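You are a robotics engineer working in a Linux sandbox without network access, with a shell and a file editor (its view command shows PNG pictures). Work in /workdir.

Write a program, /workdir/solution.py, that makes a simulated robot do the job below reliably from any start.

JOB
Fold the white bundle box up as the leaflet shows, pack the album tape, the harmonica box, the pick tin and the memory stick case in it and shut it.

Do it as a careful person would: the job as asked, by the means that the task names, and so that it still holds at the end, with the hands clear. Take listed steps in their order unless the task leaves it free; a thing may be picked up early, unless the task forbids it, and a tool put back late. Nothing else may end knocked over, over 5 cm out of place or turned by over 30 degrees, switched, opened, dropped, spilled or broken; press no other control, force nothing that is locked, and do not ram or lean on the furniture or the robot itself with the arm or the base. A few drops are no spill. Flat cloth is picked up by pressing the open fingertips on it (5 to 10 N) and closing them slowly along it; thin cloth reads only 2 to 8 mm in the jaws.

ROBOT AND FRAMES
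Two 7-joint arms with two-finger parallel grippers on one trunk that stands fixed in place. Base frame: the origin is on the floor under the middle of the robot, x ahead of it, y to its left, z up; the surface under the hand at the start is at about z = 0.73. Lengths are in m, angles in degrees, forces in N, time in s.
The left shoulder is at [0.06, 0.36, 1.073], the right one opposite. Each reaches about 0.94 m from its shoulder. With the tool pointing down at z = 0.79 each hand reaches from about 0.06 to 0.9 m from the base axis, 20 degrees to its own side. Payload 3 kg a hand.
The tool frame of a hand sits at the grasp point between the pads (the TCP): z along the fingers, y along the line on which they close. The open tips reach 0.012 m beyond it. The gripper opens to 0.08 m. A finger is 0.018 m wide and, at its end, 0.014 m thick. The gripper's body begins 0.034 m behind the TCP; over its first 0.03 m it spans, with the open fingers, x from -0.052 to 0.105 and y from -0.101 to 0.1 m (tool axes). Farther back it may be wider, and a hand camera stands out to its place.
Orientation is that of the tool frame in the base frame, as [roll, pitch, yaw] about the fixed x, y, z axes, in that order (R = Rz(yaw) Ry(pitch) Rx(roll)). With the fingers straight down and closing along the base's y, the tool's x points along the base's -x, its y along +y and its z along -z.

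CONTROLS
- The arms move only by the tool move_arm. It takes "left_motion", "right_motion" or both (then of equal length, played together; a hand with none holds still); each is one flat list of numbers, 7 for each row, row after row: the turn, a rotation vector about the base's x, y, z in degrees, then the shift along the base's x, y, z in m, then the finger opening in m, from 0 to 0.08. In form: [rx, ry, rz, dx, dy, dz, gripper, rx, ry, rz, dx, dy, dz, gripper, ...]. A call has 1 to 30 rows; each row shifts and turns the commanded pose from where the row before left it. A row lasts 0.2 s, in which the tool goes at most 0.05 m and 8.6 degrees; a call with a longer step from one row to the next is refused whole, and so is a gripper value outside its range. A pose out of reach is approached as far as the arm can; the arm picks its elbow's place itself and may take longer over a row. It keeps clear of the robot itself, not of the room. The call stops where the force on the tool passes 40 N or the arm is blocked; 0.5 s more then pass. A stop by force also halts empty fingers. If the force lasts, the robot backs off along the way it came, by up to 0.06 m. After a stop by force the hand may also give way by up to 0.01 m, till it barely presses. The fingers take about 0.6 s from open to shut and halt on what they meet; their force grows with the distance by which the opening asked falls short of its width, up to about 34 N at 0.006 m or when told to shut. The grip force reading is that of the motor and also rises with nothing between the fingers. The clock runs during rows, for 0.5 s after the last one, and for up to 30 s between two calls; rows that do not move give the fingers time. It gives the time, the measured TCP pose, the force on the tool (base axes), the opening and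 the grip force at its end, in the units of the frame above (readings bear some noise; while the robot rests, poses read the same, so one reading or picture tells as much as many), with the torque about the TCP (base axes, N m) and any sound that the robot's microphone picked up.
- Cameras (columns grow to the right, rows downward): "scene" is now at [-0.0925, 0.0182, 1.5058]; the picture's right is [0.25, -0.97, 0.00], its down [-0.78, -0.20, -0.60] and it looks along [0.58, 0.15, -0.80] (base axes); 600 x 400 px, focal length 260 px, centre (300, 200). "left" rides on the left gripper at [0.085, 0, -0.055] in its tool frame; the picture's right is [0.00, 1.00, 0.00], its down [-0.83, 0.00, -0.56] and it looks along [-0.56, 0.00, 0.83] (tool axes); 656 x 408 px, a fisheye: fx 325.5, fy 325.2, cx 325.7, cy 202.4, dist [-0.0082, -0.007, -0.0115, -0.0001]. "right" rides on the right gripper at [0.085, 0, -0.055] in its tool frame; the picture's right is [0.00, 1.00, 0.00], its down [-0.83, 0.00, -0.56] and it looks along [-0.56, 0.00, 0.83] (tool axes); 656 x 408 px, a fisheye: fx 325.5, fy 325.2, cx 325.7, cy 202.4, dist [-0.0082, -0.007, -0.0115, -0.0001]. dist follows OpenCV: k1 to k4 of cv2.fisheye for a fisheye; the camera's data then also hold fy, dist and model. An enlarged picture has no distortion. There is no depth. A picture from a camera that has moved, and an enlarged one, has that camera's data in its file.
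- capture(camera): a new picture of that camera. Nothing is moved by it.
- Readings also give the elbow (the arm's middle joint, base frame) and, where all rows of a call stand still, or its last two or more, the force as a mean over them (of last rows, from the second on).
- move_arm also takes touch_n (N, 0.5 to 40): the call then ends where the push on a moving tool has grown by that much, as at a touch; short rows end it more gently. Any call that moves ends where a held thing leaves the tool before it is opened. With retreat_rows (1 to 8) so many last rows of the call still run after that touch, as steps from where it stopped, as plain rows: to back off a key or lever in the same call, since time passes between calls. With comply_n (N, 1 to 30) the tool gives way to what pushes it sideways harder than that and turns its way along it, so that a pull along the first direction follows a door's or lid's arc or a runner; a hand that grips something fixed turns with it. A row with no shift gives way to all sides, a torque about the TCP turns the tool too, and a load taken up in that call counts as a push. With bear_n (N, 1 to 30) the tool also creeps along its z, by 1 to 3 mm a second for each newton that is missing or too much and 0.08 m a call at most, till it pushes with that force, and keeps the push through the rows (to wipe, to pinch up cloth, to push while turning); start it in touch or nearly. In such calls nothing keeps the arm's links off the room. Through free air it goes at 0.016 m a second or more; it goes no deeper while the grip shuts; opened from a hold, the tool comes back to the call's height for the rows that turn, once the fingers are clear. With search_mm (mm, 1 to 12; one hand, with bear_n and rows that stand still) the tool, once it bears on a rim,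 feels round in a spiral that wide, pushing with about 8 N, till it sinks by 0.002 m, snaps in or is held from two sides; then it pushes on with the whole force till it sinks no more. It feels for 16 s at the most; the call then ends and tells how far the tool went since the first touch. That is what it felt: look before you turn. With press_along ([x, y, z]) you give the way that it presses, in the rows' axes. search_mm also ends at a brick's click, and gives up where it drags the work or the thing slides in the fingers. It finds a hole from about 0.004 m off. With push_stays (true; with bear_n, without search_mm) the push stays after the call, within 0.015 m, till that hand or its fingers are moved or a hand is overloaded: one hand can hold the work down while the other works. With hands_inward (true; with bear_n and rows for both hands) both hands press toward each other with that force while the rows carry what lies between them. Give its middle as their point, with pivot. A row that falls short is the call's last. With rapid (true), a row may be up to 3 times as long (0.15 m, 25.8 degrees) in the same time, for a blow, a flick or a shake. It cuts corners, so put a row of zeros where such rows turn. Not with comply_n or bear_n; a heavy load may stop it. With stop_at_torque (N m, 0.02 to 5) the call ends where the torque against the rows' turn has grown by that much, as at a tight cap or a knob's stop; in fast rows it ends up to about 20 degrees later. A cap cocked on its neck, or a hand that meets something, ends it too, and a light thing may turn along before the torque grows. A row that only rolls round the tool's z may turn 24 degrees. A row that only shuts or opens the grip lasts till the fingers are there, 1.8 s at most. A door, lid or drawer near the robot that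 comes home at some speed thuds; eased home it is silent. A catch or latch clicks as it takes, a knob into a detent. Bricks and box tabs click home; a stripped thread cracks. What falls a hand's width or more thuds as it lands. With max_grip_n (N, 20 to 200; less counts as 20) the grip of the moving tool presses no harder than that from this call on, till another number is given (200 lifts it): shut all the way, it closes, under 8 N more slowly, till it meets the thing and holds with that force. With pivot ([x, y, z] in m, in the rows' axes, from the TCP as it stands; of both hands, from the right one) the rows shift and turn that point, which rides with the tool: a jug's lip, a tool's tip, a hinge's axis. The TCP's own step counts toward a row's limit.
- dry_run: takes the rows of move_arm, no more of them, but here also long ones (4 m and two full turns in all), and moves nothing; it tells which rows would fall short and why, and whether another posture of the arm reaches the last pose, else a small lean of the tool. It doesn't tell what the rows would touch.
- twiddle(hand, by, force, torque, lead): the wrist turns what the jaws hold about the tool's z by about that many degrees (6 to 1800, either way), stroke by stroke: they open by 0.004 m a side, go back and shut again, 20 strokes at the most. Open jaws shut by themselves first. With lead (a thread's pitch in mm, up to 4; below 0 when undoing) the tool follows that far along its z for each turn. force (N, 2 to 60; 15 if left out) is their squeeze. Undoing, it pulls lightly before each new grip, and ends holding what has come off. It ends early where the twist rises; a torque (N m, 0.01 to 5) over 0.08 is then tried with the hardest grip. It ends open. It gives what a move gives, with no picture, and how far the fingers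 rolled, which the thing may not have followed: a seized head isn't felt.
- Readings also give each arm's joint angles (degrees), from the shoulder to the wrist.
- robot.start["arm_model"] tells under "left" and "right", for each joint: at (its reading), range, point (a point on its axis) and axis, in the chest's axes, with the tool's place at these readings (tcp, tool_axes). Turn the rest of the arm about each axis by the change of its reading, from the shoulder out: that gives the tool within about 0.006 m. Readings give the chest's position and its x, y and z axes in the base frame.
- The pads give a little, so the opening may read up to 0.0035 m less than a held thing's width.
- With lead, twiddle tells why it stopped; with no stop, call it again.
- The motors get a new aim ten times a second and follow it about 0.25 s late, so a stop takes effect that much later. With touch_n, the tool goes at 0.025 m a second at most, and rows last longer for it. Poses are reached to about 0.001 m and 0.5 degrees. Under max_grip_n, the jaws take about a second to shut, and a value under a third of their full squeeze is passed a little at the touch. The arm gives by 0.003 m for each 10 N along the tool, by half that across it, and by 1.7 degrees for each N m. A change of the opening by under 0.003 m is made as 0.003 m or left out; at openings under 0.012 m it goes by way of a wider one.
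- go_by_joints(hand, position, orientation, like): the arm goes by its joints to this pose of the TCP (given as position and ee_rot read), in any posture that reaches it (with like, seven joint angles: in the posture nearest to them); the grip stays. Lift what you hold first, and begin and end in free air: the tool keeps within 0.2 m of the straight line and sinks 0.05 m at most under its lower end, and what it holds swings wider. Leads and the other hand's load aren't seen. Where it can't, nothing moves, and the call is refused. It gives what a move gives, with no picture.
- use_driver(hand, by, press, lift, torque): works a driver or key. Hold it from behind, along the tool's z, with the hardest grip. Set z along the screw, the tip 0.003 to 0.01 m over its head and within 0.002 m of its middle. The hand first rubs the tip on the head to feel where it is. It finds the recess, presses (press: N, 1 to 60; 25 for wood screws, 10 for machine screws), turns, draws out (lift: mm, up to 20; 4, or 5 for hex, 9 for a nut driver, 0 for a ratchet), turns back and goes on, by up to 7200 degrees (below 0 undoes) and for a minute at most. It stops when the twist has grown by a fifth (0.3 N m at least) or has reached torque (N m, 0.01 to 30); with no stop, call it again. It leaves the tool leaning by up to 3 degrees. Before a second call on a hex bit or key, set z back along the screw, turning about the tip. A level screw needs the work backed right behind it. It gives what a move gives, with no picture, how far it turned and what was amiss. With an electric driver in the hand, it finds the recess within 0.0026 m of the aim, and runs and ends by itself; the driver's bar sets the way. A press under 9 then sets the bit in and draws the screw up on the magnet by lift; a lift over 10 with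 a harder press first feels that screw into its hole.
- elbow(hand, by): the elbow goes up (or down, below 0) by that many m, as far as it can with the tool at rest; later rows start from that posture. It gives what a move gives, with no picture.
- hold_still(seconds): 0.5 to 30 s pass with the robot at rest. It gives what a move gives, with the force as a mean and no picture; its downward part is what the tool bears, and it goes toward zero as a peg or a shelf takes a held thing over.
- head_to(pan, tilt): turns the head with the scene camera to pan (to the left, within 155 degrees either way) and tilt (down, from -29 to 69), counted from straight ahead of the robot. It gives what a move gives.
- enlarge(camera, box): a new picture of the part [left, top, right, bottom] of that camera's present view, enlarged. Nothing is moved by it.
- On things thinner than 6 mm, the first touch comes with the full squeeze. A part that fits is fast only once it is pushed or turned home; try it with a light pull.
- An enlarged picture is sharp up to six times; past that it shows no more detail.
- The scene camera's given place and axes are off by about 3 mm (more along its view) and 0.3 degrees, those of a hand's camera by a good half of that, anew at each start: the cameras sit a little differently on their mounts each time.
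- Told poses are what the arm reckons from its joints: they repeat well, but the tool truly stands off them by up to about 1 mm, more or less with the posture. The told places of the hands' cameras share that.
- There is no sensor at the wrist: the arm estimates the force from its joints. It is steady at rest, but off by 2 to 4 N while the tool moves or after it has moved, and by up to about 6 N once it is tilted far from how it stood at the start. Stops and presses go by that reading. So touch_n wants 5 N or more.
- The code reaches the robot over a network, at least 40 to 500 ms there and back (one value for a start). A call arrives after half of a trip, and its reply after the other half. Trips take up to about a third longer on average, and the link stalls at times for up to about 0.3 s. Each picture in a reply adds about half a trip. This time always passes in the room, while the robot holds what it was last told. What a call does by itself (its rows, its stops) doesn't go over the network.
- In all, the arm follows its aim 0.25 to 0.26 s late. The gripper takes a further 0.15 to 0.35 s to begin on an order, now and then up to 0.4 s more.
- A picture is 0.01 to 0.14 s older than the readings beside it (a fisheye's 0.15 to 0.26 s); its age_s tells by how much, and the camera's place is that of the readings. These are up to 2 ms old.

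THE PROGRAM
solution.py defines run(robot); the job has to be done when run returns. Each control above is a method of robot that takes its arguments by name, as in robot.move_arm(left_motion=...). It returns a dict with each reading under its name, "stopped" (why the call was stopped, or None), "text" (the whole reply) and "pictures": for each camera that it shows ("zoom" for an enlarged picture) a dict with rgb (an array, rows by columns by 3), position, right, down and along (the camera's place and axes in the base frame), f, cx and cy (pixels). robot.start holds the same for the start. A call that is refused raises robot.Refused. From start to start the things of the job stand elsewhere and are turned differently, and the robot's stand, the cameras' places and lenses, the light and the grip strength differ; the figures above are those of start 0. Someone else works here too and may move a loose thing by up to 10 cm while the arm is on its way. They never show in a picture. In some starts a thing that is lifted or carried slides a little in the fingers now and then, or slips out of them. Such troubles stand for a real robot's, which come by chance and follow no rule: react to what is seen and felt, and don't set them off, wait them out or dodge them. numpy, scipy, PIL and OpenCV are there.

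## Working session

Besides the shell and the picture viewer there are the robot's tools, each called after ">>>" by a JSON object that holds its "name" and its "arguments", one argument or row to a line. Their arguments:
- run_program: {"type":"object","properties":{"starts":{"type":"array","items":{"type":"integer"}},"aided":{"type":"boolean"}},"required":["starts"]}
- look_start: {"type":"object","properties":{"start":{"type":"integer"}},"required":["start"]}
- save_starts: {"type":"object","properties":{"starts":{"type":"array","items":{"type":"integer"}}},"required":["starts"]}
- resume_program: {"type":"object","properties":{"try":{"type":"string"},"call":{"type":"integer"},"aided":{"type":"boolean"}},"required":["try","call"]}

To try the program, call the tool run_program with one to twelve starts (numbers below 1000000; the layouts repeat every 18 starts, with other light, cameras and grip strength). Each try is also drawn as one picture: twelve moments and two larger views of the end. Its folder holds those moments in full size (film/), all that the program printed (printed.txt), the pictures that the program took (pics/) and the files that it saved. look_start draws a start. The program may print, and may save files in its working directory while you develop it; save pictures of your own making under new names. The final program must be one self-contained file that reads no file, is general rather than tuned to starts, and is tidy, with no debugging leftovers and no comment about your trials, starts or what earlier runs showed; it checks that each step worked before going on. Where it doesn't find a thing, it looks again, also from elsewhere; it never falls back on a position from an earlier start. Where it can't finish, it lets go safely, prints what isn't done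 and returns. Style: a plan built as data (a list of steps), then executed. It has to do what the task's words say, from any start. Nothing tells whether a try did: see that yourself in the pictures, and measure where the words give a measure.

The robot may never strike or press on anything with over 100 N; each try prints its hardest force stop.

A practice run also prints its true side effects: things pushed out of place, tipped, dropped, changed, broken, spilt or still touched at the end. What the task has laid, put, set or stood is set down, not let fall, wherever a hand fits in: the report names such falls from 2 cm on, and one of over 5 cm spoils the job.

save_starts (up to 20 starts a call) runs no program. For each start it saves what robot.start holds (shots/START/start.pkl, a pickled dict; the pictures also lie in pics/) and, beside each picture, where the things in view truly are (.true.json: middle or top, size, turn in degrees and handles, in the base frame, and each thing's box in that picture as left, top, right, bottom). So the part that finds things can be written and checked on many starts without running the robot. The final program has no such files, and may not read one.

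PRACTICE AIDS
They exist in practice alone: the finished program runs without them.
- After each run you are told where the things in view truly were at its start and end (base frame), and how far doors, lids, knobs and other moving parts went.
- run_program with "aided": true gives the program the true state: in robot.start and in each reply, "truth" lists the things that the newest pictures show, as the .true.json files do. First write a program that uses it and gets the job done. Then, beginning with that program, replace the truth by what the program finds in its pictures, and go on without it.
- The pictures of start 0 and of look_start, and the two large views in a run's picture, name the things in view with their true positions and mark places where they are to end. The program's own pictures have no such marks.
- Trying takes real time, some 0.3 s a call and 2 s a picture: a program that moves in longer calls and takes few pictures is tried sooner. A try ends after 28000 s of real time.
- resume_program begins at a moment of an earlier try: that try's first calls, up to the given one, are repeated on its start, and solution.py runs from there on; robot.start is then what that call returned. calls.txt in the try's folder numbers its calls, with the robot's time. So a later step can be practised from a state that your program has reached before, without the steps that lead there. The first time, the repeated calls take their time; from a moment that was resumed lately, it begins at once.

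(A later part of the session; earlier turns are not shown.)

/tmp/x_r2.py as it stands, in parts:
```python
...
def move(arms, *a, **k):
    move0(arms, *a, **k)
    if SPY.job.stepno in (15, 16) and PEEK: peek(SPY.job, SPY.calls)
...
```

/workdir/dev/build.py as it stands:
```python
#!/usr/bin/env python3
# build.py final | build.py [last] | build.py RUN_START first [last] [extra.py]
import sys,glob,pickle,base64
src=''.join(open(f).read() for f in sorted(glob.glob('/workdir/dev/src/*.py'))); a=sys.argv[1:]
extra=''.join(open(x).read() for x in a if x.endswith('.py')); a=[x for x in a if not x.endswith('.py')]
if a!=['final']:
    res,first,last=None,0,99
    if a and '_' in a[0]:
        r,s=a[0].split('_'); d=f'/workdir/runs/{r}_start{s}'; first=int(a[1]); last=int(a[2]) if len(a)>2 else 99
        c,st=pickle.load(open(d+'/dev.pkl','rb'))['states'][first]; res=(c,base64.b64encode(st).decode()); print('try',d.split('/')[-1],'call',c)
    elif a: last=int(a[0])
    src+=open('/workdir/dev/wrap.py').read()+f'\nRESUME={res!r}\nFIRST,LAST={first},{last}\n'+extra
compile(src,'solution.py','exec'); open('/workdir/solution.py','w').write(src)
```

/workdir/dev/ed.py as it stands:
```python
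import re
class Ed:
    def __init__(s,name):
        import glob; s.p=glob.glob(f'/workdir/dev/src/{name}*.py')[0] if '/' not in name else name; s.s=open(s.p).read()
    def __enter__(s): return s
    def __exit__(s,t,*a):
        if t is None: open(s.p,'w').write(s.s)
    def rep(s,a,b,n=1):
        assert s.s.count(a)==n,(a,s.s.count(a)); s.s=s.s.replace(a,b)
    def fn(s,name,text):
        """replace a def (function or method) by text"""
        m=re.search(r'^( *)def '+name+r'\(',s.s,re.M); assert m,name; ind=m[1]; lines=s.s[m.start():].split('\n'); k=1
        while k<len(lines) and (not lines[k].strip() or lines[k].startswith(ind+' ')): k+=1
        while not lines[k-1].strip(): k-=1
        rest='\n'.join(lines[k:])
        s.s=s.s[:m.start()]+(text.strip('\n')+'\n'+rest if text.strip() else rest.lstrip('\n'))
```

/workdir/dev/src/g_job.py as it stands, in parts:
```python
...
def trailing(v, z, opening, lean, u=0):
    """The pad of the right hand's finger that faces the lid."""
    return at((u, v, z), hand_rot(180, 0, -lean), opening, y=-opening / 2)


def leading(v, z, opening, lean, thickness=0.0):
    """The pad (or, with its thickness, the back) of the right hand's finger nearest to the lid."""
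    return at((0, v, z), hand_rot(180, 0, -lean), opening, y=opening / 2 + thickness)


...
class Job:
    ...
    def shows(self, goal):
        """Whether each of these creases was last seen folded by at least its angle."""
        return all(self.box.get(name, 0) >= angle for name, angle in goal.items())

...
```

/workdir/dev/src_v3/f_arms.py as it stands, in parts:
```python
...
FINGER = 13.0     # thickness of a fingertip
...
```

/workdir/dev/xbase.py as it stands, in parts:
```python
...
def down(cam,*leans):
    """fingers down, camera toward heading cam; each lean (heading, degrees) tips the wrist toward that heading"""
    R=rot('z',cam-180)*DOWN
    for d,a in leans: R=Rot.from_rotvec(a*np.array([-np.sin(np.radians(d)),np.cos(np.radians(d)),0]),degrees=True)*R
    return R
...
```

```bash
cd /workdir/dev; sed -n 318,470p src/g_job.py
```

```text
    def raise_panel(self, pair, side):
        """One hand sweeps a panel up and far over, while the other backs the box low on the opposite side."""
        arms, edge = self.arms, pair.hinge + pair.width
        name, opposite = (f"{SIDE_NAME[way]} {pair.name}" for way in (side, -side))
        standing = self.box[opposite] > 60
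        stop, height, tilt, clear = (*pair.stop, 19, 28) if standing else (edge - 1, 3, 0, 7)

        def flanks(spot, back, z=height):
            return flank(pair, side, *spot), flank(pair, -side, stop + back, z, tilt)

        def go(path, **manner):
            arms.move(**dict(zip((HAND_AT[side], HAND_AT[-side]), map(list, zip(*path)))), **manner)

        start = max(22, self.box[name] + 8)
        go([flanks((edge + 6, 55, 0), clear, 60), flanks((edge + 6, 12, 0), clear, 12)])
        go([flanks((edge + 5, 3, 0), min(clear, 9), 3), flanks((*on_panel(pair, start - 8, 8), 2), -4)], step=4)
        go([flanks((*on_panel(pair, angle, push), lean), -push / 2.1)
            for angle, push, lean in SWEEP if start <= angle <= pair.bend], step=4, spin=3)
        arms.wait(5)
        go([*(flanks((*on_panel(pair, angle, 0), 7), 2, 3) for angle in (140, 110)),
            flanks((pair.hinge + 20, pair.width - 8), 9, 4), flanks((edge - 12, pair.width - 8), clear, 8),
            flanks((edge - 12, 70), clear, 60)], step=12)
        go([flanks((pair.hinge - 5, 100), clear, 60)])
        self.look(CAMERAS, {name: pair.rest})

    # -------- ears and front wall

    def hold_floor(self):
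        self.arms.move(flank(SIDES, FAR, 135, 110), low((-120, -120, 100), hand_rot(180), 60))
        self.keep_blank_square()
        self.arms.move(low((80, 140, 120), hand_rot(180), 60))
        self.arms.swing("left", low((40, 130, 120), OVER_BACK, 36), self.elbow_out(22))
        self.arms.swing("right", low((0, -80, 110), OVER_FRONT, 80), -5)
        self.look(CAMERAS)
        self.arms.move(right=[low((0, -50, z), OVER_FRONT, 80) for z in (90, 10)])
        self.arms.move(right=low((0, -50, -5), OVER_FRONT, 80), step=4)

    def fold_ear(self, side, end):
        hand, top, rise = ("left", 168, 62) if end == BACK else ("right", 164, 95)
        name = f"{SIDE_NAME[side]} {'back' if end == BACK else 'front'} ear"
        self.arms.move(**{hand: [at_ear(side, end, 0, 60, 17), at_ear(side, end, 0, 0, 17)]})
        self.arms.move(**{hand: [at_ear(side, end, angle) for angle in (*range(0, 141, 20), top)]}, step=9, hold=5)
        self.arms.move(**{hand: [*(at_ear(side, end, angle) for angle in (140, 115, 90)),
                                 at_ear(side, end, 80, 13, 6), at_ear(side, end, 80, 55, 12),
                                 at_ear(side, end, 80, rise, -15)]}, step=25)
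        self.look([hand, "scene"], {name: 87, f"{SIDE_NAME[side]} side": 66 if end == BACK else 90})

    def hold_sides(self):
        """Lays the left gripper's body on the back ears, which holds both sides upright and the box down.

        That the sides stand is felt by how low the body rests, and then looked at.
        """
        def prop(u, z):
            return low((u, -45, z), OVER_FRONT, 0, y=-FINGER)

        arms = self.arms
        arms.move([palm(20, 110, 5), palm(20, 72, 5)])
        arms.move([palm(20, 67, 5), palm(10, 62, 5), palm(0, 56, 5), palm(-1, 52, 5)], step=4)
        arms.move(right=[low((0, -50, 8), OVER_FRONT, 80), low((0, -45, 85), OVER_FRONT, 60),
                         prop(-138, 85), prop(-138, 38)])
        arms.move(right=prop(-108, 42), step=7)
        arms.move([palm(-1, 50, 2.5), palm(-1, 43, 0, 30)], [prop(-108, 42), prop(-120, 42)], step=3, spin=1.5)
        arms.move(right=[prop(-125, 90), low((-30, -130, 110), OVER_FRONT, 36)])
        if arms.pose("left").point[2] < palm(-1, 53, 0).point[2] and arms.force("left")[2] > 10:
            self.box.update({"far side": 90, "near side": 90})
        self.look(["right", "scene"], {"far side": 90, "near side": 90})
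        require(self.shows({"far side": 83, "near side": 83}), "the sides are not upright")

    def raise_front(self):
        """Kinks the front wall's free edge off the table, and then carries it up on an arc about the wall's foot."""
        arms = self.arms
        arms.move(right=[trailing(-205, 90, 80, 3), trailing(-203, 8, 80, 3)])
        arms.move(right=[trailing(v, z, 80, 3) for v, z in (
            (-200, -0.5), (-188, -0.5), (-186, 12), (-179.5, 24), (-170, 33))], step=3, hold=1)
        arms.move(right=[trailing(-186, 24, 80, 3), trailing(-200, 10, 80, 8), trailing(-200, 2.5, 80, 10)], step=6)
        arms.move(right=[trailing(*spot) for spot in (
            (-190, 3, 80, 12), (-186, 8, 80, 20), (-181, 18, 80, 25), (-173, 35, 80, 28), (-159, 56, 80, 28),
            (-138, 75, 70, 20), (-115, 86, 55, 12), (-98, 89, 45, 6))], step=4, spin=4, hold=2)
        arms.move(right=[trailing(-150, 75, 45, 10), trailing(-170, 100, 30, 10), leading(-186, 100, 0, 10, FINGER)])
        self.look(["right", "scene"], {"front": 31, "inner": 17})

    def fold_front_over(self):
        """Pushes the front wall upright and its inner half down, till the tabs meet the floor."""
        arms = self.arms
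        arms.clicks = 0
        arms.move(right=leading(-186, 44, 0, 15, FINGER))
        arms.move(right=[leading(*spot, FINGER) for spot in (
            (-150, 57, 0, 18), (-122, 68, 0, 20), (-95, 75, 20, 20))], step=8)
        arms.move(right=[leading(*spot, FINGER) for spot in ((-78, 76, 30, 20), (-66, 73, 30, 20), (-55.5, 66, 30, 20))]
                  + [leading(*spot) for spot in (
                      (-56, 55, 38, 15), (-46, 49, 46, 10), (-36, 42, 56, 5), (-39.7, 26.7, 52, 0), (-47.8, 17, 44, -2),
                      (-56, 10.5, 36, -4), (-64, 10, 27, -5))], step=4, spin=5, hold=2)
        require(arms.pose("right").opening < 32, "the inner wall is not down")

    def lock_tabs(self):
        """Squeezes the double wall. Rolling the hand lifts the tabs over the floor; the palm then seats them."""
        def squeeze(lean, by=10.0, z=12):
            opening = arms.pose("right").opening
            arms.move(right=trailing(-88.5, z, opening, lean)._replace(opening=opening - by), step=2, spin=2.5, hold=2)

        arms = self.arms
        for lean in (-3, 5, 12, 20, 12, 5, 0) * 7:
            squeeze(lean)
            if arms.pose("right").opening < 5:
                raise Trouble("the front wall is not between the fingers")
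            if lean == 0 and not arms.clicks:
                squeeze(0, -1.5, 10)
                squeeze(0, -1, -4 if arms.pose("right").opening < 13 else 8)
            if arms.clicks:
                break
        require(arms.clicks, "the tabs do not click home")
        self.box.update(front=90, top=90, inner=90)
        squeeze(0)
        arms.move(right=[at((0, -84, z), hand_rot(180, 0, 4), 22) for z in (11, -5)], step=2, spin=2.5)
        arms.wait(3)
        arms.move(right=[upright((0, -83), z, 30) for z in (25, 102)], step=15)
        arms.move([palm(-1, 58, 0, 30), palm(0, 170, 0, 30)])
        arms.move(low((60, 160, 150), OVER_BACK, 30), side_grip(130, 30))
        self.look(CAMERAS, {"front": 90})

    def go_to_wings(self):
        self.arms.move(low((110, 180, 170), OVER_BACK, 30), side_grip(130, 30))
        self.slide_box("wings")

    # -------- flap and back wall

    def go_to_packing(self):
        self.arms.move(low((130, 260, 160), hand_rot(180), 30), side_grip(130, 30))
        self.look(CAMERAS)
        self.slide_box("pack")

    def fold_flap(self):
        def pinch(swing, bend=113, opening=0, back=0):
            v, z = lid_end(swing, 214 - 3 * min(1, swing / 50))
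            return flap_pad(v + (43 + back) * cos(bend), z + (43 + back) * sin(bend), 90 - bend, opening)

        arms = self.arms
        arms.swing("left", flap_pad(340, 110, 20, 80), 0)
        self.look(CAMERAS)
        arms.move([flap_pad(373, 60, 35, 80), flap_pad(373, 22, 35, 80)])
        arms.move(right=side_grip(40, 0, 6), spin=1.5, hold=1)
        arms.move(flap_pad(343, 22, 35, 80), step=10)
        arms.move(right=[side_grip(40, 0), side_grip(36, 0)], step=2, spin=1.5)
        arms.move([flap_pad(300 + 43 * cos(bend), z + 43 * sin(bend), lean, opening) for bend, z, lean, opening in (
            (0, 22, 35, 30), (20, 16, 32, 16), (45, 8, 26, 8), (70, 1, 20, 0), (90, 1, 0, 0), (113, 1, -23, 0))],
            step=5, spin=4, hold=2)
        arms.move([pinch(swing) for swing in (10, 25, 42, 58)], step=14, hold=10)
        arms.move([pinch(35), pinch(24, 100), pinch(24, 100, 20), pinch(24, 95, 40, 35), lifter(345, 120, 25)], step=18)
        self.look(["left", "scene"], {"back": 12, "lid": 5, "flap": 58})
        require(self.lid_reach()[0] > 8, "the lid does not stand off the table")

    def lid_reach(self):
```

```bash
cd /workdir/dev; cat src/a_head.py src/b_box.py src/f_arms.py; for f in /tmp/x_peek.py /tmp/x_r2.py /tmp/x_inj.py /tmp/x_i17.py; do echo "## $f"; cat $f; done
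```

```text
"""Folds the bundle box from its flat blank, packs four things in it and shuts it.

Lengths are in mm and angles in degrees; heights count from the table top. The box's frame has
its origin in the middle of the floor panel, u across the box (away from the robot) and v toward
the lid (to the robot's left). "Far" is the side at +u, "near" the side at -u.
"""
import re
import time
from collections import Counter, namedtuple
from contextlib import suppress

import cv2
import numpy as np
from scipy import ndimage
from scipy.spatial.transform import Rotation

TABLE_Z = 730.0


class Trouble(Exception):
    """A step broke off on its way."""


class Unfinished(Trouble):
    """A step ran to its end, but did not bring about what it should."""


def sin(angle):
    return np.sin(np.radians(angle))


def cos(angle):
    return np.cos(np.radians(angle))


def turn(axis, angle):
    return Rotation.from_euler(axis, angle, degrees=True)


def unit(vectors):
    return vectors / (np.linalg.norm(vectors, axis=-1, keepdims=True) + 1e-9)


def dot(a, b):
    return (a * b).sum(-1)


# ---------------------------------------------------------------- the box

CARD = 3.0
FAR, NEAR = 1, -1
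SIDE_NAME = {FAR: "far", NEAR: "near"}


class Panel:
    """A convex piece of the flat blank. Its outline starts with its hinge to the parent."""

    def __init__(self, parent, outline, creases=()):
        self.parent = parent
        corners = np.c_[np.array(outline, float), np.full(len(outline), CARD / 2)]
        edges = np.roll(corners, -1, 0) - corners
        outward = unit(np.cross(edges, [0, 0, 1]))
        outward *= np.sign(dot(outward, corners - corners.mean(0)))[:, None]
        self.hinge, self.axis = corners[0], np.cross([0, 0, 1], outward[0])
        self.normals = np.vstack([outward, [0, 0, 1], [0, 0, -1]])
        self.offsets = np.r_[dot(outward, corners), CARD, 0]
        marks = []
        for i, edge in enumerate(edges):
            count = int(np.linalg.norm(edge) // 8)
            marks += [(corners[i] + edge * (k + 0.5) / count, unit(edge), outward[i],
                       i > 0 and i not in creases) for k in range(count)]
        self.marks, self.along, self.outward, self.cut = map(np.array, zip(*marks))


def band(v0, half0, v1, half1):
    return [(-half0, v0), (half0, v0), (half1, v1), (-half1, v1)]


def make_panels():
    panels = {
        "floor": Panel(None, band(-86.5, 106.5, 86.5, 106.5), (1, 2, 3)),
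        "front": Panel("floor", band(-86.5, 106.5, -137.4, 106.5), (2,)),
        "top": Panel("front", band(-137.4, 104, -144.5, 104), (2,)),
        "inner": Panel("top", band(-144.5, 103.5, -193.2, 100.5)),
        "back": Panel("floor", band(86.5, 106.5, 137.5, 106.5), (2,)),
        "lid": Panel("back", band(137.5, 102, 300.5, 102), (1, 2, 3)),
        "flap": Panel("lid", band(300.5, 97, 343.5, 85)),
    }
    side = np.array([(106.5, -83.3), (106.5, 83.3), (157.5, 83.3), (157.5, -83.3)])
    ear = np.array([(109.5, 83.3), (155.5, 83.3), (155.5, 123), (145.5, 142.5), (109.5, 142.5)])
    wing = np.array([(102, 144), (102, 293), (144.5, 283), (144.5, 200), (137, 170), (120, 147)])
    for sign, name in SIDE_NAME.items():
        panels[f"{name} side"] = Panel("floor", side * (sign, 1), (1, 3))
        panels[f"{name} back ear"] = Panel(f"{name} side", ear * (sign, 1))
        panels[f"{name} front ear"] = Panel(f"{name} side", ear * (sign, -1))
        panels[f"{name} wing"] = Panel("lid", wing * (sign, 1))
    return panels


PANELS = make_panels()


def placed_panels(state):
    """Turn and shift of each panel, for a state that holds x, y, yaw and the creases' angles."""
    placed = {None: (turn("z", state["yaw"]).as_matrix(), np.array([state["x"], state["y"], 0]))}
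    for name, panel in PANELS.items():
        rot, shift = placed[panel.parent]
        fold = cv2.Rodrigues(panel.axis * np.radians(state.get(name, 0.0)))[0]
        placed[name] = (rot @ fold, shift + rot @ (panel.hinge - fold @ panel.hinge))
    return placed


def edge_marks(placed):
    """Points along all panels' edges, with the directions along, outward and up from the card."""
    parts = []
    for name, panel in PANELS.items():
        rot, shift = placed[name]
        parts.append((panel.marks @ rot.T + shift, panel.along @ rot.T, panel.outward @ rot.T,
                      np.tile(rot[:, 2], (len(panel.marks), 1)), panel.cut))
    return [np.concatenate(part) for part in zip(*parts)]


def first_hits(placed, eye, points):
    """Where the rays from the eye first meet the box; 1 is at the points, inf is nowhere."""
    first = np.full(len(points), np.inf)
    for name, panel in PANELS.items():
        rot, shift = placed[name]
        normals = panel.normals @ rot.T
        rate = (points - eye) @ normals.T + 1e-9
        reach = (panel.offsets - normals @ (eye - shift)) / rate
        enter = np.where(rate < 0, reach, 0).max(1)
        leave = np.where(rate > 0, reach, np.inf).min(1)
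        first = np.where(enter < leave, np.minimum(first, enter), first)
    return first



# ---------------------------------------------------------------- the arms

HANDS = ("left", "right")
TIP = 12.5        # from the TCP to the fingertips
FINGER = 13.0     # thickness of a fingertip
RIM = 9.0         # half of its width

Pose = namedtuple("Pose", "point rot opening")
Place = namedtuple("Place", "x y yaw")


def hand_rot(camera, lean_u=0.0, lean_v=0.0):
    """Fingers down, the hand's camera toward that heading, the wrist leaning toward +u and +v."""
    return turn("y", lean_u) * turn("x", -lean_v) * turn("z", camera) * turn("x", 180)


def at(point, rot, opening, x=0.0, y=0.0, depth=0.0):
    """The pose that brings a spot of the fingers (tool x and y, depth behind the tips) to the point."""
    return Pose(np.array(point, float) - rot.apply([x, y, TIP - depth]), rot, opening)


def low(point, rot, opening, x=0.0, y=0.0):
    """Like at(), but the point's height is that of the fingertips' lowest corner."""
    pose = at(point, rot, opening, x, y)
    up = rot.inv().apply([0, 0, 1])
    pose.point[2] = point[2] - TIP * up[2] + RIM * abs(up[0]) + (opening / 2 + FINGER) * abs(up[1])
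    return pose


def to_table(pose, place):
    heading = turn("z", place.yaw)
    return Pose(heading.apply(pose.point) + (place.x, place.y, 0), heading * pose.rot, pose.opening)


def to_box(pose, place):
    back = turn("z", -place.yaw)
    return Pose(back.apply(pose.point - (place.x, place.y, 0)), back * pose.rot, pose.opening)


def difference(start, goal):
    """The turn (a rotation vector) and the shift from one pose to another."""
    return (goal.rot * start.rot.inv()).as_rotvec(degrees=True), goal.point - start.point


def between(start, goal, row, rows):
    """The pose after so many rows. The opening changes in steps that the gripper can follow."""
    spin, shift = difference(start, goal)
    change = goal.opening - start.opening
    steps = np.clip(abs(change) // 4, 1, rows)
    return Pose(start.point + shift * row / rows, Rotation.from_rotvec(spin * row / rows, degrees=True) * start.rot,
                start.opening + change * np.ceil(row * steps / rows) / steps)


def posture(hand, pose, elbow):
    """Joint angles that about reach the pose, with the elbow swung to the left by that angle."""
    sign, upper_arm, forearm = -1 if hand == "left" else 1, 326, 393
    way = pose.point + pose.rot.apply([0, 0, -207]) - (60, -360 * sign, 1073 - TABLE_Z)
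    way[:2] -= 88 * unit(way[:2])
    span = min(np.linalg.norm(way), 700)
    bearing, rise, lift, bend = np.degrees([
        np.arctan2(way[1], way[0]), np.arcsin(unit(way)[2]),
        np.arccos((upper_arm ** 2 + span ** 2 - forearm ** 2) / (2 * upper_arm * span)),
        np.arccos((span ** 2 - upper_arm ** 2 - forearm ** 2) / (2 * upper_arm * forearm))])
    upper = Rotation.from_rotvec(-elbow * unit(way), degrees=True) * turn("ZY", [bearing, 75.4 - rise - lift])
    wrist = (upper * turn("y", bend + 26.7)).inv() * pose.rot
    joints = np.r_[upper.as_euler("ZYZ", degrees=True), bend + 26.7, wrist.as_euler("ZYZ", degrees=True)]
    joints[::2] *= sign
    joints[6] = (joints[6] + 209) % 360 - 209
    return joints.tolist()


class Arms:
    """Moves the hands through poses in the box's frame, which lies at self.place."""

    def __init__(self, robot):
        self.robot, self.reading, self.place = robot, robot.start, Place(0, 0, 0)
        self.told = {hand: self.measured(hand) for hand in HANDS}
        self.aims = dict(self.told)
        self.clicks = 0

    def measured(self, hand):
        return Pose(1000 * np.array(self.reading[f"{hand}_position"]) - (0, 0, TABLE_Z),
                    turn("xyz", self.reading[f"{hand}_ee_rot"]), 1000 * self.reading[f"{hand}_opening"])

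    def pose(self, hand):
        return to_box(self.measured(hand), self.place)

    def aim(self, hand):
        return to_box(self.aims[hand], self.place)

    def force(self, hand):
        return turn("z", -self.place.yaw).apply(self.reading[f"{hand}_force"])

    def note(self, reply):
        self.reading = reply
        self.clicks += " ".join(re.findall(r"heard:.*", reply["text"])).count("click")

    def wait(self, seconds):
        self.note(self.robot.hold_still(seconds=seconds))

    def move(self, left=None, right=None, **manner):
        """Takes each hand to its pose, or through its list of poses, side by side."""
        paths = {hand: [path] if isinstance(path, Pose) else path
                 for hand, path in zip(HANDS, (left, right)) if path is not None}
        self.follow({hand: [to_table(pose, self.place) for pose in path] for hand, path in paths.items()}, **manner)

    def slide(self, hands, goal, step):
        """Moves the box's frame to the goal, and these hands with it."""
        places = [Place(*place) for place in np.linspace(self.place, goal, 7)[1:]]
        self.follow({hand: [to_table(self.aim(hand), place) for place in places] for hand in hands},
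                    step=step, spin=3, hold=1)
        self.place = goal

    def follow(self, paths, step=35, spin=8, hold=0, carrying=False, **guard):
        """Goes at most step mm and spin degrees a row, and then rests for hold rows."""
        rows, last = [], self.told
        for leg in range(max(map(len, paths.values()))):
            goal = {**self.aims, **{hand: path[min(leg, len(path) - 1)] for hand, path in paths.items()}}
            count = 1
            for hand in HANDS:
                angle, way = map(np.linalg.norm, difference(last[hand], goal[hand]))
                grip = abs(goal[hand].opening - last[hand].opening)
                count = max(count, int(np.ceil(max(way / step, angle / spin, grip / 22))))
            rows += [{hand: between(last[hand], goal[hand], row + 1, count) for hand in HANDS}
                     for row in range(count)]
            last = goal
        self.aims = last
        try:
            self.play(rows + [last] * hold, carrying, step < 10 and not guard, guard)
        except Trouble:
            self.aims.update({hand: self.told[hand] for hand in paths})
            raise

    def has_strayed(self, hand, aim):
        """Whether a hand stands farther off its aim than the force explains, as after passing close by the trunk."""
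        return np.linalg.norm(self.measured(hand).point - aim.point) > 5 + np.linalg.norm(self.force(hand))

    def play(self, rows, carrying, slow, guard):
        """Sends the rows.

        They go on after a near miss, after card has sprung from the fingers, and after one jolt in slow work.
        """
        halts = jolts = 0
        while rows:
            count = int(np.ceil(len(rows) / np.ceil(len(rows) / 30)))
            self.send(rows[:count], guard)
            short = re.search(r"out of reach.*", self.reading["text"])
            stop = self.reading["stopped"] or short and short[0]
            row = min(count, int((re.search(r"row (\d+)", stop or "") or (0, count))[1])) - 1
            astray = [hand for hand in HANDS if stop or self.has_strayed(hand, rows[row][hand])]
            self.told = {hand: self.measured(hand)._replace(opening=aim.opening) if hand in astray else aim
                         for hand, aim in rows[row].items()}
            if not astray:
                rows = rows[count:]
                continue
            halts += 1
            if self.reading["stopped"]:
                jolts += "left the tool" not in stop
                harmless, rows = not carrying and jolts <= slow, rows[row:]
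            else:
                harmless = all(np.linalg.norm(self.told[hand].point - rows[row][hand].point) < 20 for hand in HANDS)
                rows = rows[row + 1:] or [rows[row]] * (halts == 1)
            if not harmless or halts > 8:
                raise Trouble((stop or "a hand does not get there").split(" (the readings")[0])
            rows[:1] = [{hand: between(self.told[hand], goal[hand], k, 3) for hand in HANDS}
                        for goal in rows[:1] for k in (1, 2, 3)]

    def send(self, rows, guard):
        motions = {}
        for hand in HANDS:
            path = [self.told[hand]] + [row[hand] for row in rows]
            numbers = np.array([np.r_[np.concatenate(difference(a, b)), np.clip(b.opening, 0, 80)]
                                for a, b in zip(path, path[1:])])
            motions[f"{hand}_motion"] = (numbers / (1, 1, 1, 1000, 1000, 1000, 1000)).ravel().tolist()
        self.note(self.robot.move_arm(**motions, **guard))

    def swing(self, hand, pose, elbow):
        """Goes to a pose in free air by the joints, with the elbow swung to the left by that angle."""
        goal = to_table(pose, self.place)
        try:
            self.note(self.robot.go_by_joints(
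                hand=hand, position=((goal.point + (0, 0, TABLE_Z)) / 1000).tolist(),
                orientation=goal.rot.as_euler("xyz", degrees=True).tolist(), like=posture(hand, goal, elbow)))
            self.told[hand] = self.measured(hand)._replace(opening=self.told[hand].opening)
        except self.robot.Refused:
            pass
        self.follow({hand: [goal]})
## /tmp/x_peek.py

def peek(job, tag):
    spy = job.robot; spy.fresh = set(); time.sleep(.3)
    for c in ('scene',): spy.capture(camera=c)
    a = job.arms
    log('PEEK', tag, *[f'{short(n)}={spy.T[n]["now"]:.0f}{"" if n in spy.fresh else "?"}' for n in ('front', 'top', 'inner') if n in spy.T], a.force('right'))
def override(k, f):
    old = STEPS[k]; STEPS[k] = old._replace(action=f)
    for st in PLAN:
        for i, s in enumerate(st.steps):
            if s is old: st.steps[i] = STEPS[k]
## /tmp/x_r2.py

move0 = Arms.move
def move(arms, *a, **k):
    move0(arms, *a, **k)
    if SPY.job.stepno in (15, 16) and PEEK: peek(SPY.job, SPY.calls)
Arms.move = move
PEEK = False
VERBOSE = True
## /tmp/x_inj.py

def inject(k):
    action, left = STEPS[k].action, [1]
    def f(job, *a):
        if left: left.pop(); raise Trouble('injected')
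        action(job, *a)
    override(k, f)
## /tmp/x_i17.py
inject(17)
```

```bash
cd /workdir/dev; export OMP_NUM_THREADS=1; cp -r src src_v3b; python3 - <<'EOF'
from ed import Ed
with Ed('g_') as e:
    e.rep('''        """Pushes the front wall upright and its inner half down, till the tabs meet the floor."""
        arms = self.arms
        arms.clicks = 0
        arms.move(right=leading(-186, 44, 0, 15, FINGER))
        arms.move(right=[leading(*spot, FINGER) for spot in (
            (-150, 57, 0, 18), (-122, 68, 0, 20), (-95, 75, 20, 20))], step=8)
        arms.move(right=[leading(*spot, FINGER) for spot in ((-78, 76, 30, 20), (-66, 73, 30, 20), (-55.5, 66, 30, 20))]
                  + [leading(*spot) for spot in (
                      (-56, 55, 38, 15), (-46, 49, 46, 10), (-36, 42, 56, 5), (-39.7, 26.7, 52, 0), (-47.8, 17, 44, -2),
                      (-56, 10.5, 36, -4), (-64, 10, 27, -5))], step=4, spin=5, hold=2)
''', '''        """Pushes the front wall upright and its inner half down, till the tabs meet the floor.

        A wall that has been folded over already is limp at its top, and is pushed upright from lower down.
        """
        arms = self.arms
        arms.clicks = 0
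        if self.shows({"front": 40, "inner": 55}):
            arms.move(right=[trailing(-150, z, 80, 15) for z in (110, 32)])
            arms.move(right=[trailing(-120, 30, 80, 20), trailing(-92, 40, 80, 28)], step=8)
            over = [trailing(-91, 43, 46, 32)]
        else:
            arms.move(right=leading(-186, 44, 0, 15, FINGER))
            arms.move(right=[leading(*spot, FINGER) for spot in (
                (-150, 57, 0, 18), (-122, 68, 0, 20), (-95, 75, 20, 20))], step=8)
            over = [*(leading(v, z, 30, 20, FINGER) for v, z in ((-78, 76), (-66, 73), (-55.5, 66))),
                    leading(-56, 55, 38, 15)]
        arms.move(right=over + [leading(*spot) for spot in (
            (-46, 49, 46, 10), (-36, 42, 56, 5), (-39.7, 26.7, 52, 0), (-47.8, 17, 44, -2), (-56, 10.5, 36, -4),
            (-64, 10, 27, -5))], step=4, spin=5, hold=2)
''')
EOF
python3 build.py 138_228 15 17 /tmp/x_peek.py /tmp/x_r2.py /tmp/x_inj.py /tmp/x_i17.py
```

```text
try 138_start228 call 130
```

>>> {"name": "resume_program", "arguments": {
  "try": "138_start228",
  "call": 130,
  "aided": true
}}

```text
start 228: the program ran to its end; ended at 1473 s after 683 calls; force stops 2, the hardest at 40 N; side effects: none; picture: runs/144_start228/film.png
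truly, at the start (base frame, m): white bundle box middle [0.576, 0.251, 0.731], turned 30.0 degrees; album tape middle [0.553, -0.226, 0.773], turned -174.0 degrees; white bundle box inside top [0.575, 0.253, 0.733], turned 30.0 degrees; harmonica box middle [0.543, -0.136, 0.751], turned -174.0 degrees; pick tin middle [0.585, -0.047, 0.748], turned -174.0 degrees; memory stick case middle [0.49, -0.056, 0.747], turned -174.0 degrees; bundle goods board middle [0.543, -0.131, 0.742], turned -174.0 degrees; white bundle box left back ear middle [0.406, 0.282, 0.731], turned to 0.0 degrees (shut 90.0, open 0.0); white bundle box back wall middle [0.52, 0.348, 0.731], turned to -0.0 degrees (shut 90.0, open 0.0); white bundle box left side middle [0.461, 0.185, 0.731], turned to 0.0 degrees (shut 90.0, open 0.0); white bundle box left lid wing middle [0.359, 0.383, 0.731], turned to 0.0 degrees (shut 90.0, open 0.0); white bundle box lid middle [0.467, 0.441, 0.731], turned to -0.0 degrees (shut 90.0, open 0.0); white bundle box right back ear middle [0.635, 0.414, 0.731], turned to 0.0 degrees (shut 90.0, open 0.0); white bundle box left front ear middle [0.518, 0.088, 0.731], turned to -0.0 degrees (shut 90.0, open 0.0); white bundle box front wall middle [0.632, 0.154, 0.731], turned to -0.0 degrees (shut 90.0, open 0.0); white bundle box right side middle [0.69, 0.317, 0.731], turned to 0.0 degrees (shut 90.0, open 0.0)
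truly, at the end (base frame, m): white bundle box middle [0.526, 0.267, 0.731], turned 0.0 degrees; album tape middle [0.553, -0.226, 0.773], turned -174.0 degrees; white bundle box inside top [0.526, 0.269, 0.733], turned 0.0 degrees; harmonica box middle [0.543, -0.136, 0.751], turned -174.0 degrees; pick tin middle [0.585, -0.047, 0.748], turned -174.0 degrees; memory stick case middle [0.49, -0.056, 0.747], turned -174.0 degrees; white bundle box inner wall middle [0.526, 0.164, 0.794], turned to 46.8 degrees (shut 90.0, open 0.0); white bundle box wall top middle [0.526, 0.147, 0.773], turned to 39.8 degrees (shut 90.0, open 0.0); white bundle box front wall middle [0.526, 0.163, 0.751], turned to 48.7 degrees (shut 90.0, open 0.0); white bundle box right back ear middle [0.609, 0.351, 0.762], turned to 87.1 degrees (shut 90.0, open 0.0); white bundle box right front ear middle [0.608, 0.183, 0.762], turned to 88.3 degrees (shut 90.0, open 0.0); white bundle box left back ear middle [0.445, 0.353, 0.76], turned to 84.7 degrees (shut 90.0, open 0.0); white bundle box left front ear middle [0.445, 0.184, 0.761], turned to 89.9 degrees (shut 90.0, open 0.0); white bundle box back wall middle [0.526, 0.379, 0.732], turned to 0.1 degrees (shut 90.0, open 0.0); white bundle box right side middle [0.637, 0.267, 0.757], turned to 79.6 degrees (shut 90.0, open 0.0); white bundle box left side middle [0.416, 0.267, 0.757], turned to 82.8 degrees (shut 90.0, open 0.0)
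truly, parts that move: white bundle box left back ear turns from 90 (shut) to 0 (open) degrees: 0 at the start, 0 to 103.4 on the way, 84.7 at the end; white bundle box back wall turns from 90 (shut) to 0 (open) degrees: -0 at the start, -0 to 4 on the way, 0.1 at the end; white bundle box left side turns from 90 (shut) to 0 (open) degrees: 0 at the start, 0 to 92 on the way, 82.8 at the end; white bundle box left lid wing turns from 90 (shut) to 0 (open) degrees: 0 at the start, 0 to 0 on the way, 0 at the end; white bundle box lid turns from 90 (shut) to 0 (open) degrees: -0 at the start, -0.3 to -0 on the way, -0.3 at the end; white bundle box right back ear turns from 90 (shut) to 0 (open) degrees: 0 at the start, 0 to 109.4 on the way, 87.1 at the end; white bundle box left front ear turns from 90 (shut) to 0 (open) degrees: -0 at the start, -0 to 106.9 on the way, 89.9 at the end; white bundle box front wall turns from 90 (shut) to 0 (open) degrees: -0 at the start, -0.1 to 91.1 on the way, 48.7 at the end
15 236 err -0.3 -1.9 yaw 2.9/3 front=32~1/31 (top 0/6) inner=15~3/10
16 249 
17 TROUBLE at call 142
 ! fold the ears in and lock the front wall over them: injected
9 311 err -0.2 -1.2 yaw 2.8/3 (nfe 94/90) (front 56/51) (top 0/53) (inner 79/28)
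10 311 
11 311 
12 324 err 1.5 -6.9 yaw 2.9/3 ns=90~15/90 fs=91~1/91 (nfe 94/90) (front 56/46) (top 0/52) (inner 79/28)
13 324 
14 324 
15 324 
16 338 
 ! lock its tabs: the tabs do not click home
 ! lock its tabs: the tabs do not click home
 ! lock its tabs: the tabs do not click home
17 TROUBLE at call 363
 ! fold the ears in and lock the front wall over them: could not lock its tabs
9 712 err -0.4 -0.9 yaw 3.7/4 (front 53/49) (top 0/49) (inner 93/45)
10 712 
11 712 
12 724 err -0.2 -10.7 yaw 2.1/4 ns=90~15/90 fs=90~1/90 (front 53/40) (top 0/50) (inner 93/46)
13 724 
14 724 
15 724 
16 738 
 ! lock its tabs: the tabs do not click home
 ! lock its tabs: the tabs do not click home
 ! lock its tabs: the tabs do not click home
17 TROUBLE at call 583
 ! fold the ears in and lock the front wall over them: could not lock its tabs
9 1124 err 0.9 -2.2 yaw -0.2/0 (nfe 94/89) (front 54/48) (top 0/39) (inner 83/46)
10 1124 
11 1124 
12 1137 err 0.8 -7.8 yaw -0.5/0 ns=90~15/91 fs=90~1/90 (nfe 94/89) (front 54/45) (top 0/39) (inner 83/46)
13 1137 
14 1137 
15 1137 
16 1151 
 ! lock its tabs: the tabs do not click home
 ! lock its tabs: the tabs do not click home
 ! lock its tabs: the tabs do not click home
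17 TROUBLE at call 808
 ! fold the ears in and lock the front wall over them: could not lock its tabs
 ! Not done: fold the ears in and lock the front wall over them; fold the lid's wings; fold the lid's flap and raise the back wall; pack the album tape; pack the harmonica box; pack the pick tin; pack the memory stick case; shut the lid
END ns=83 fs=80 nfe=90 ffe=88 nbe=85 fbe=87 front=49 top=40 inner=47 back=0 lid=-0 fw=0 flap=0
```

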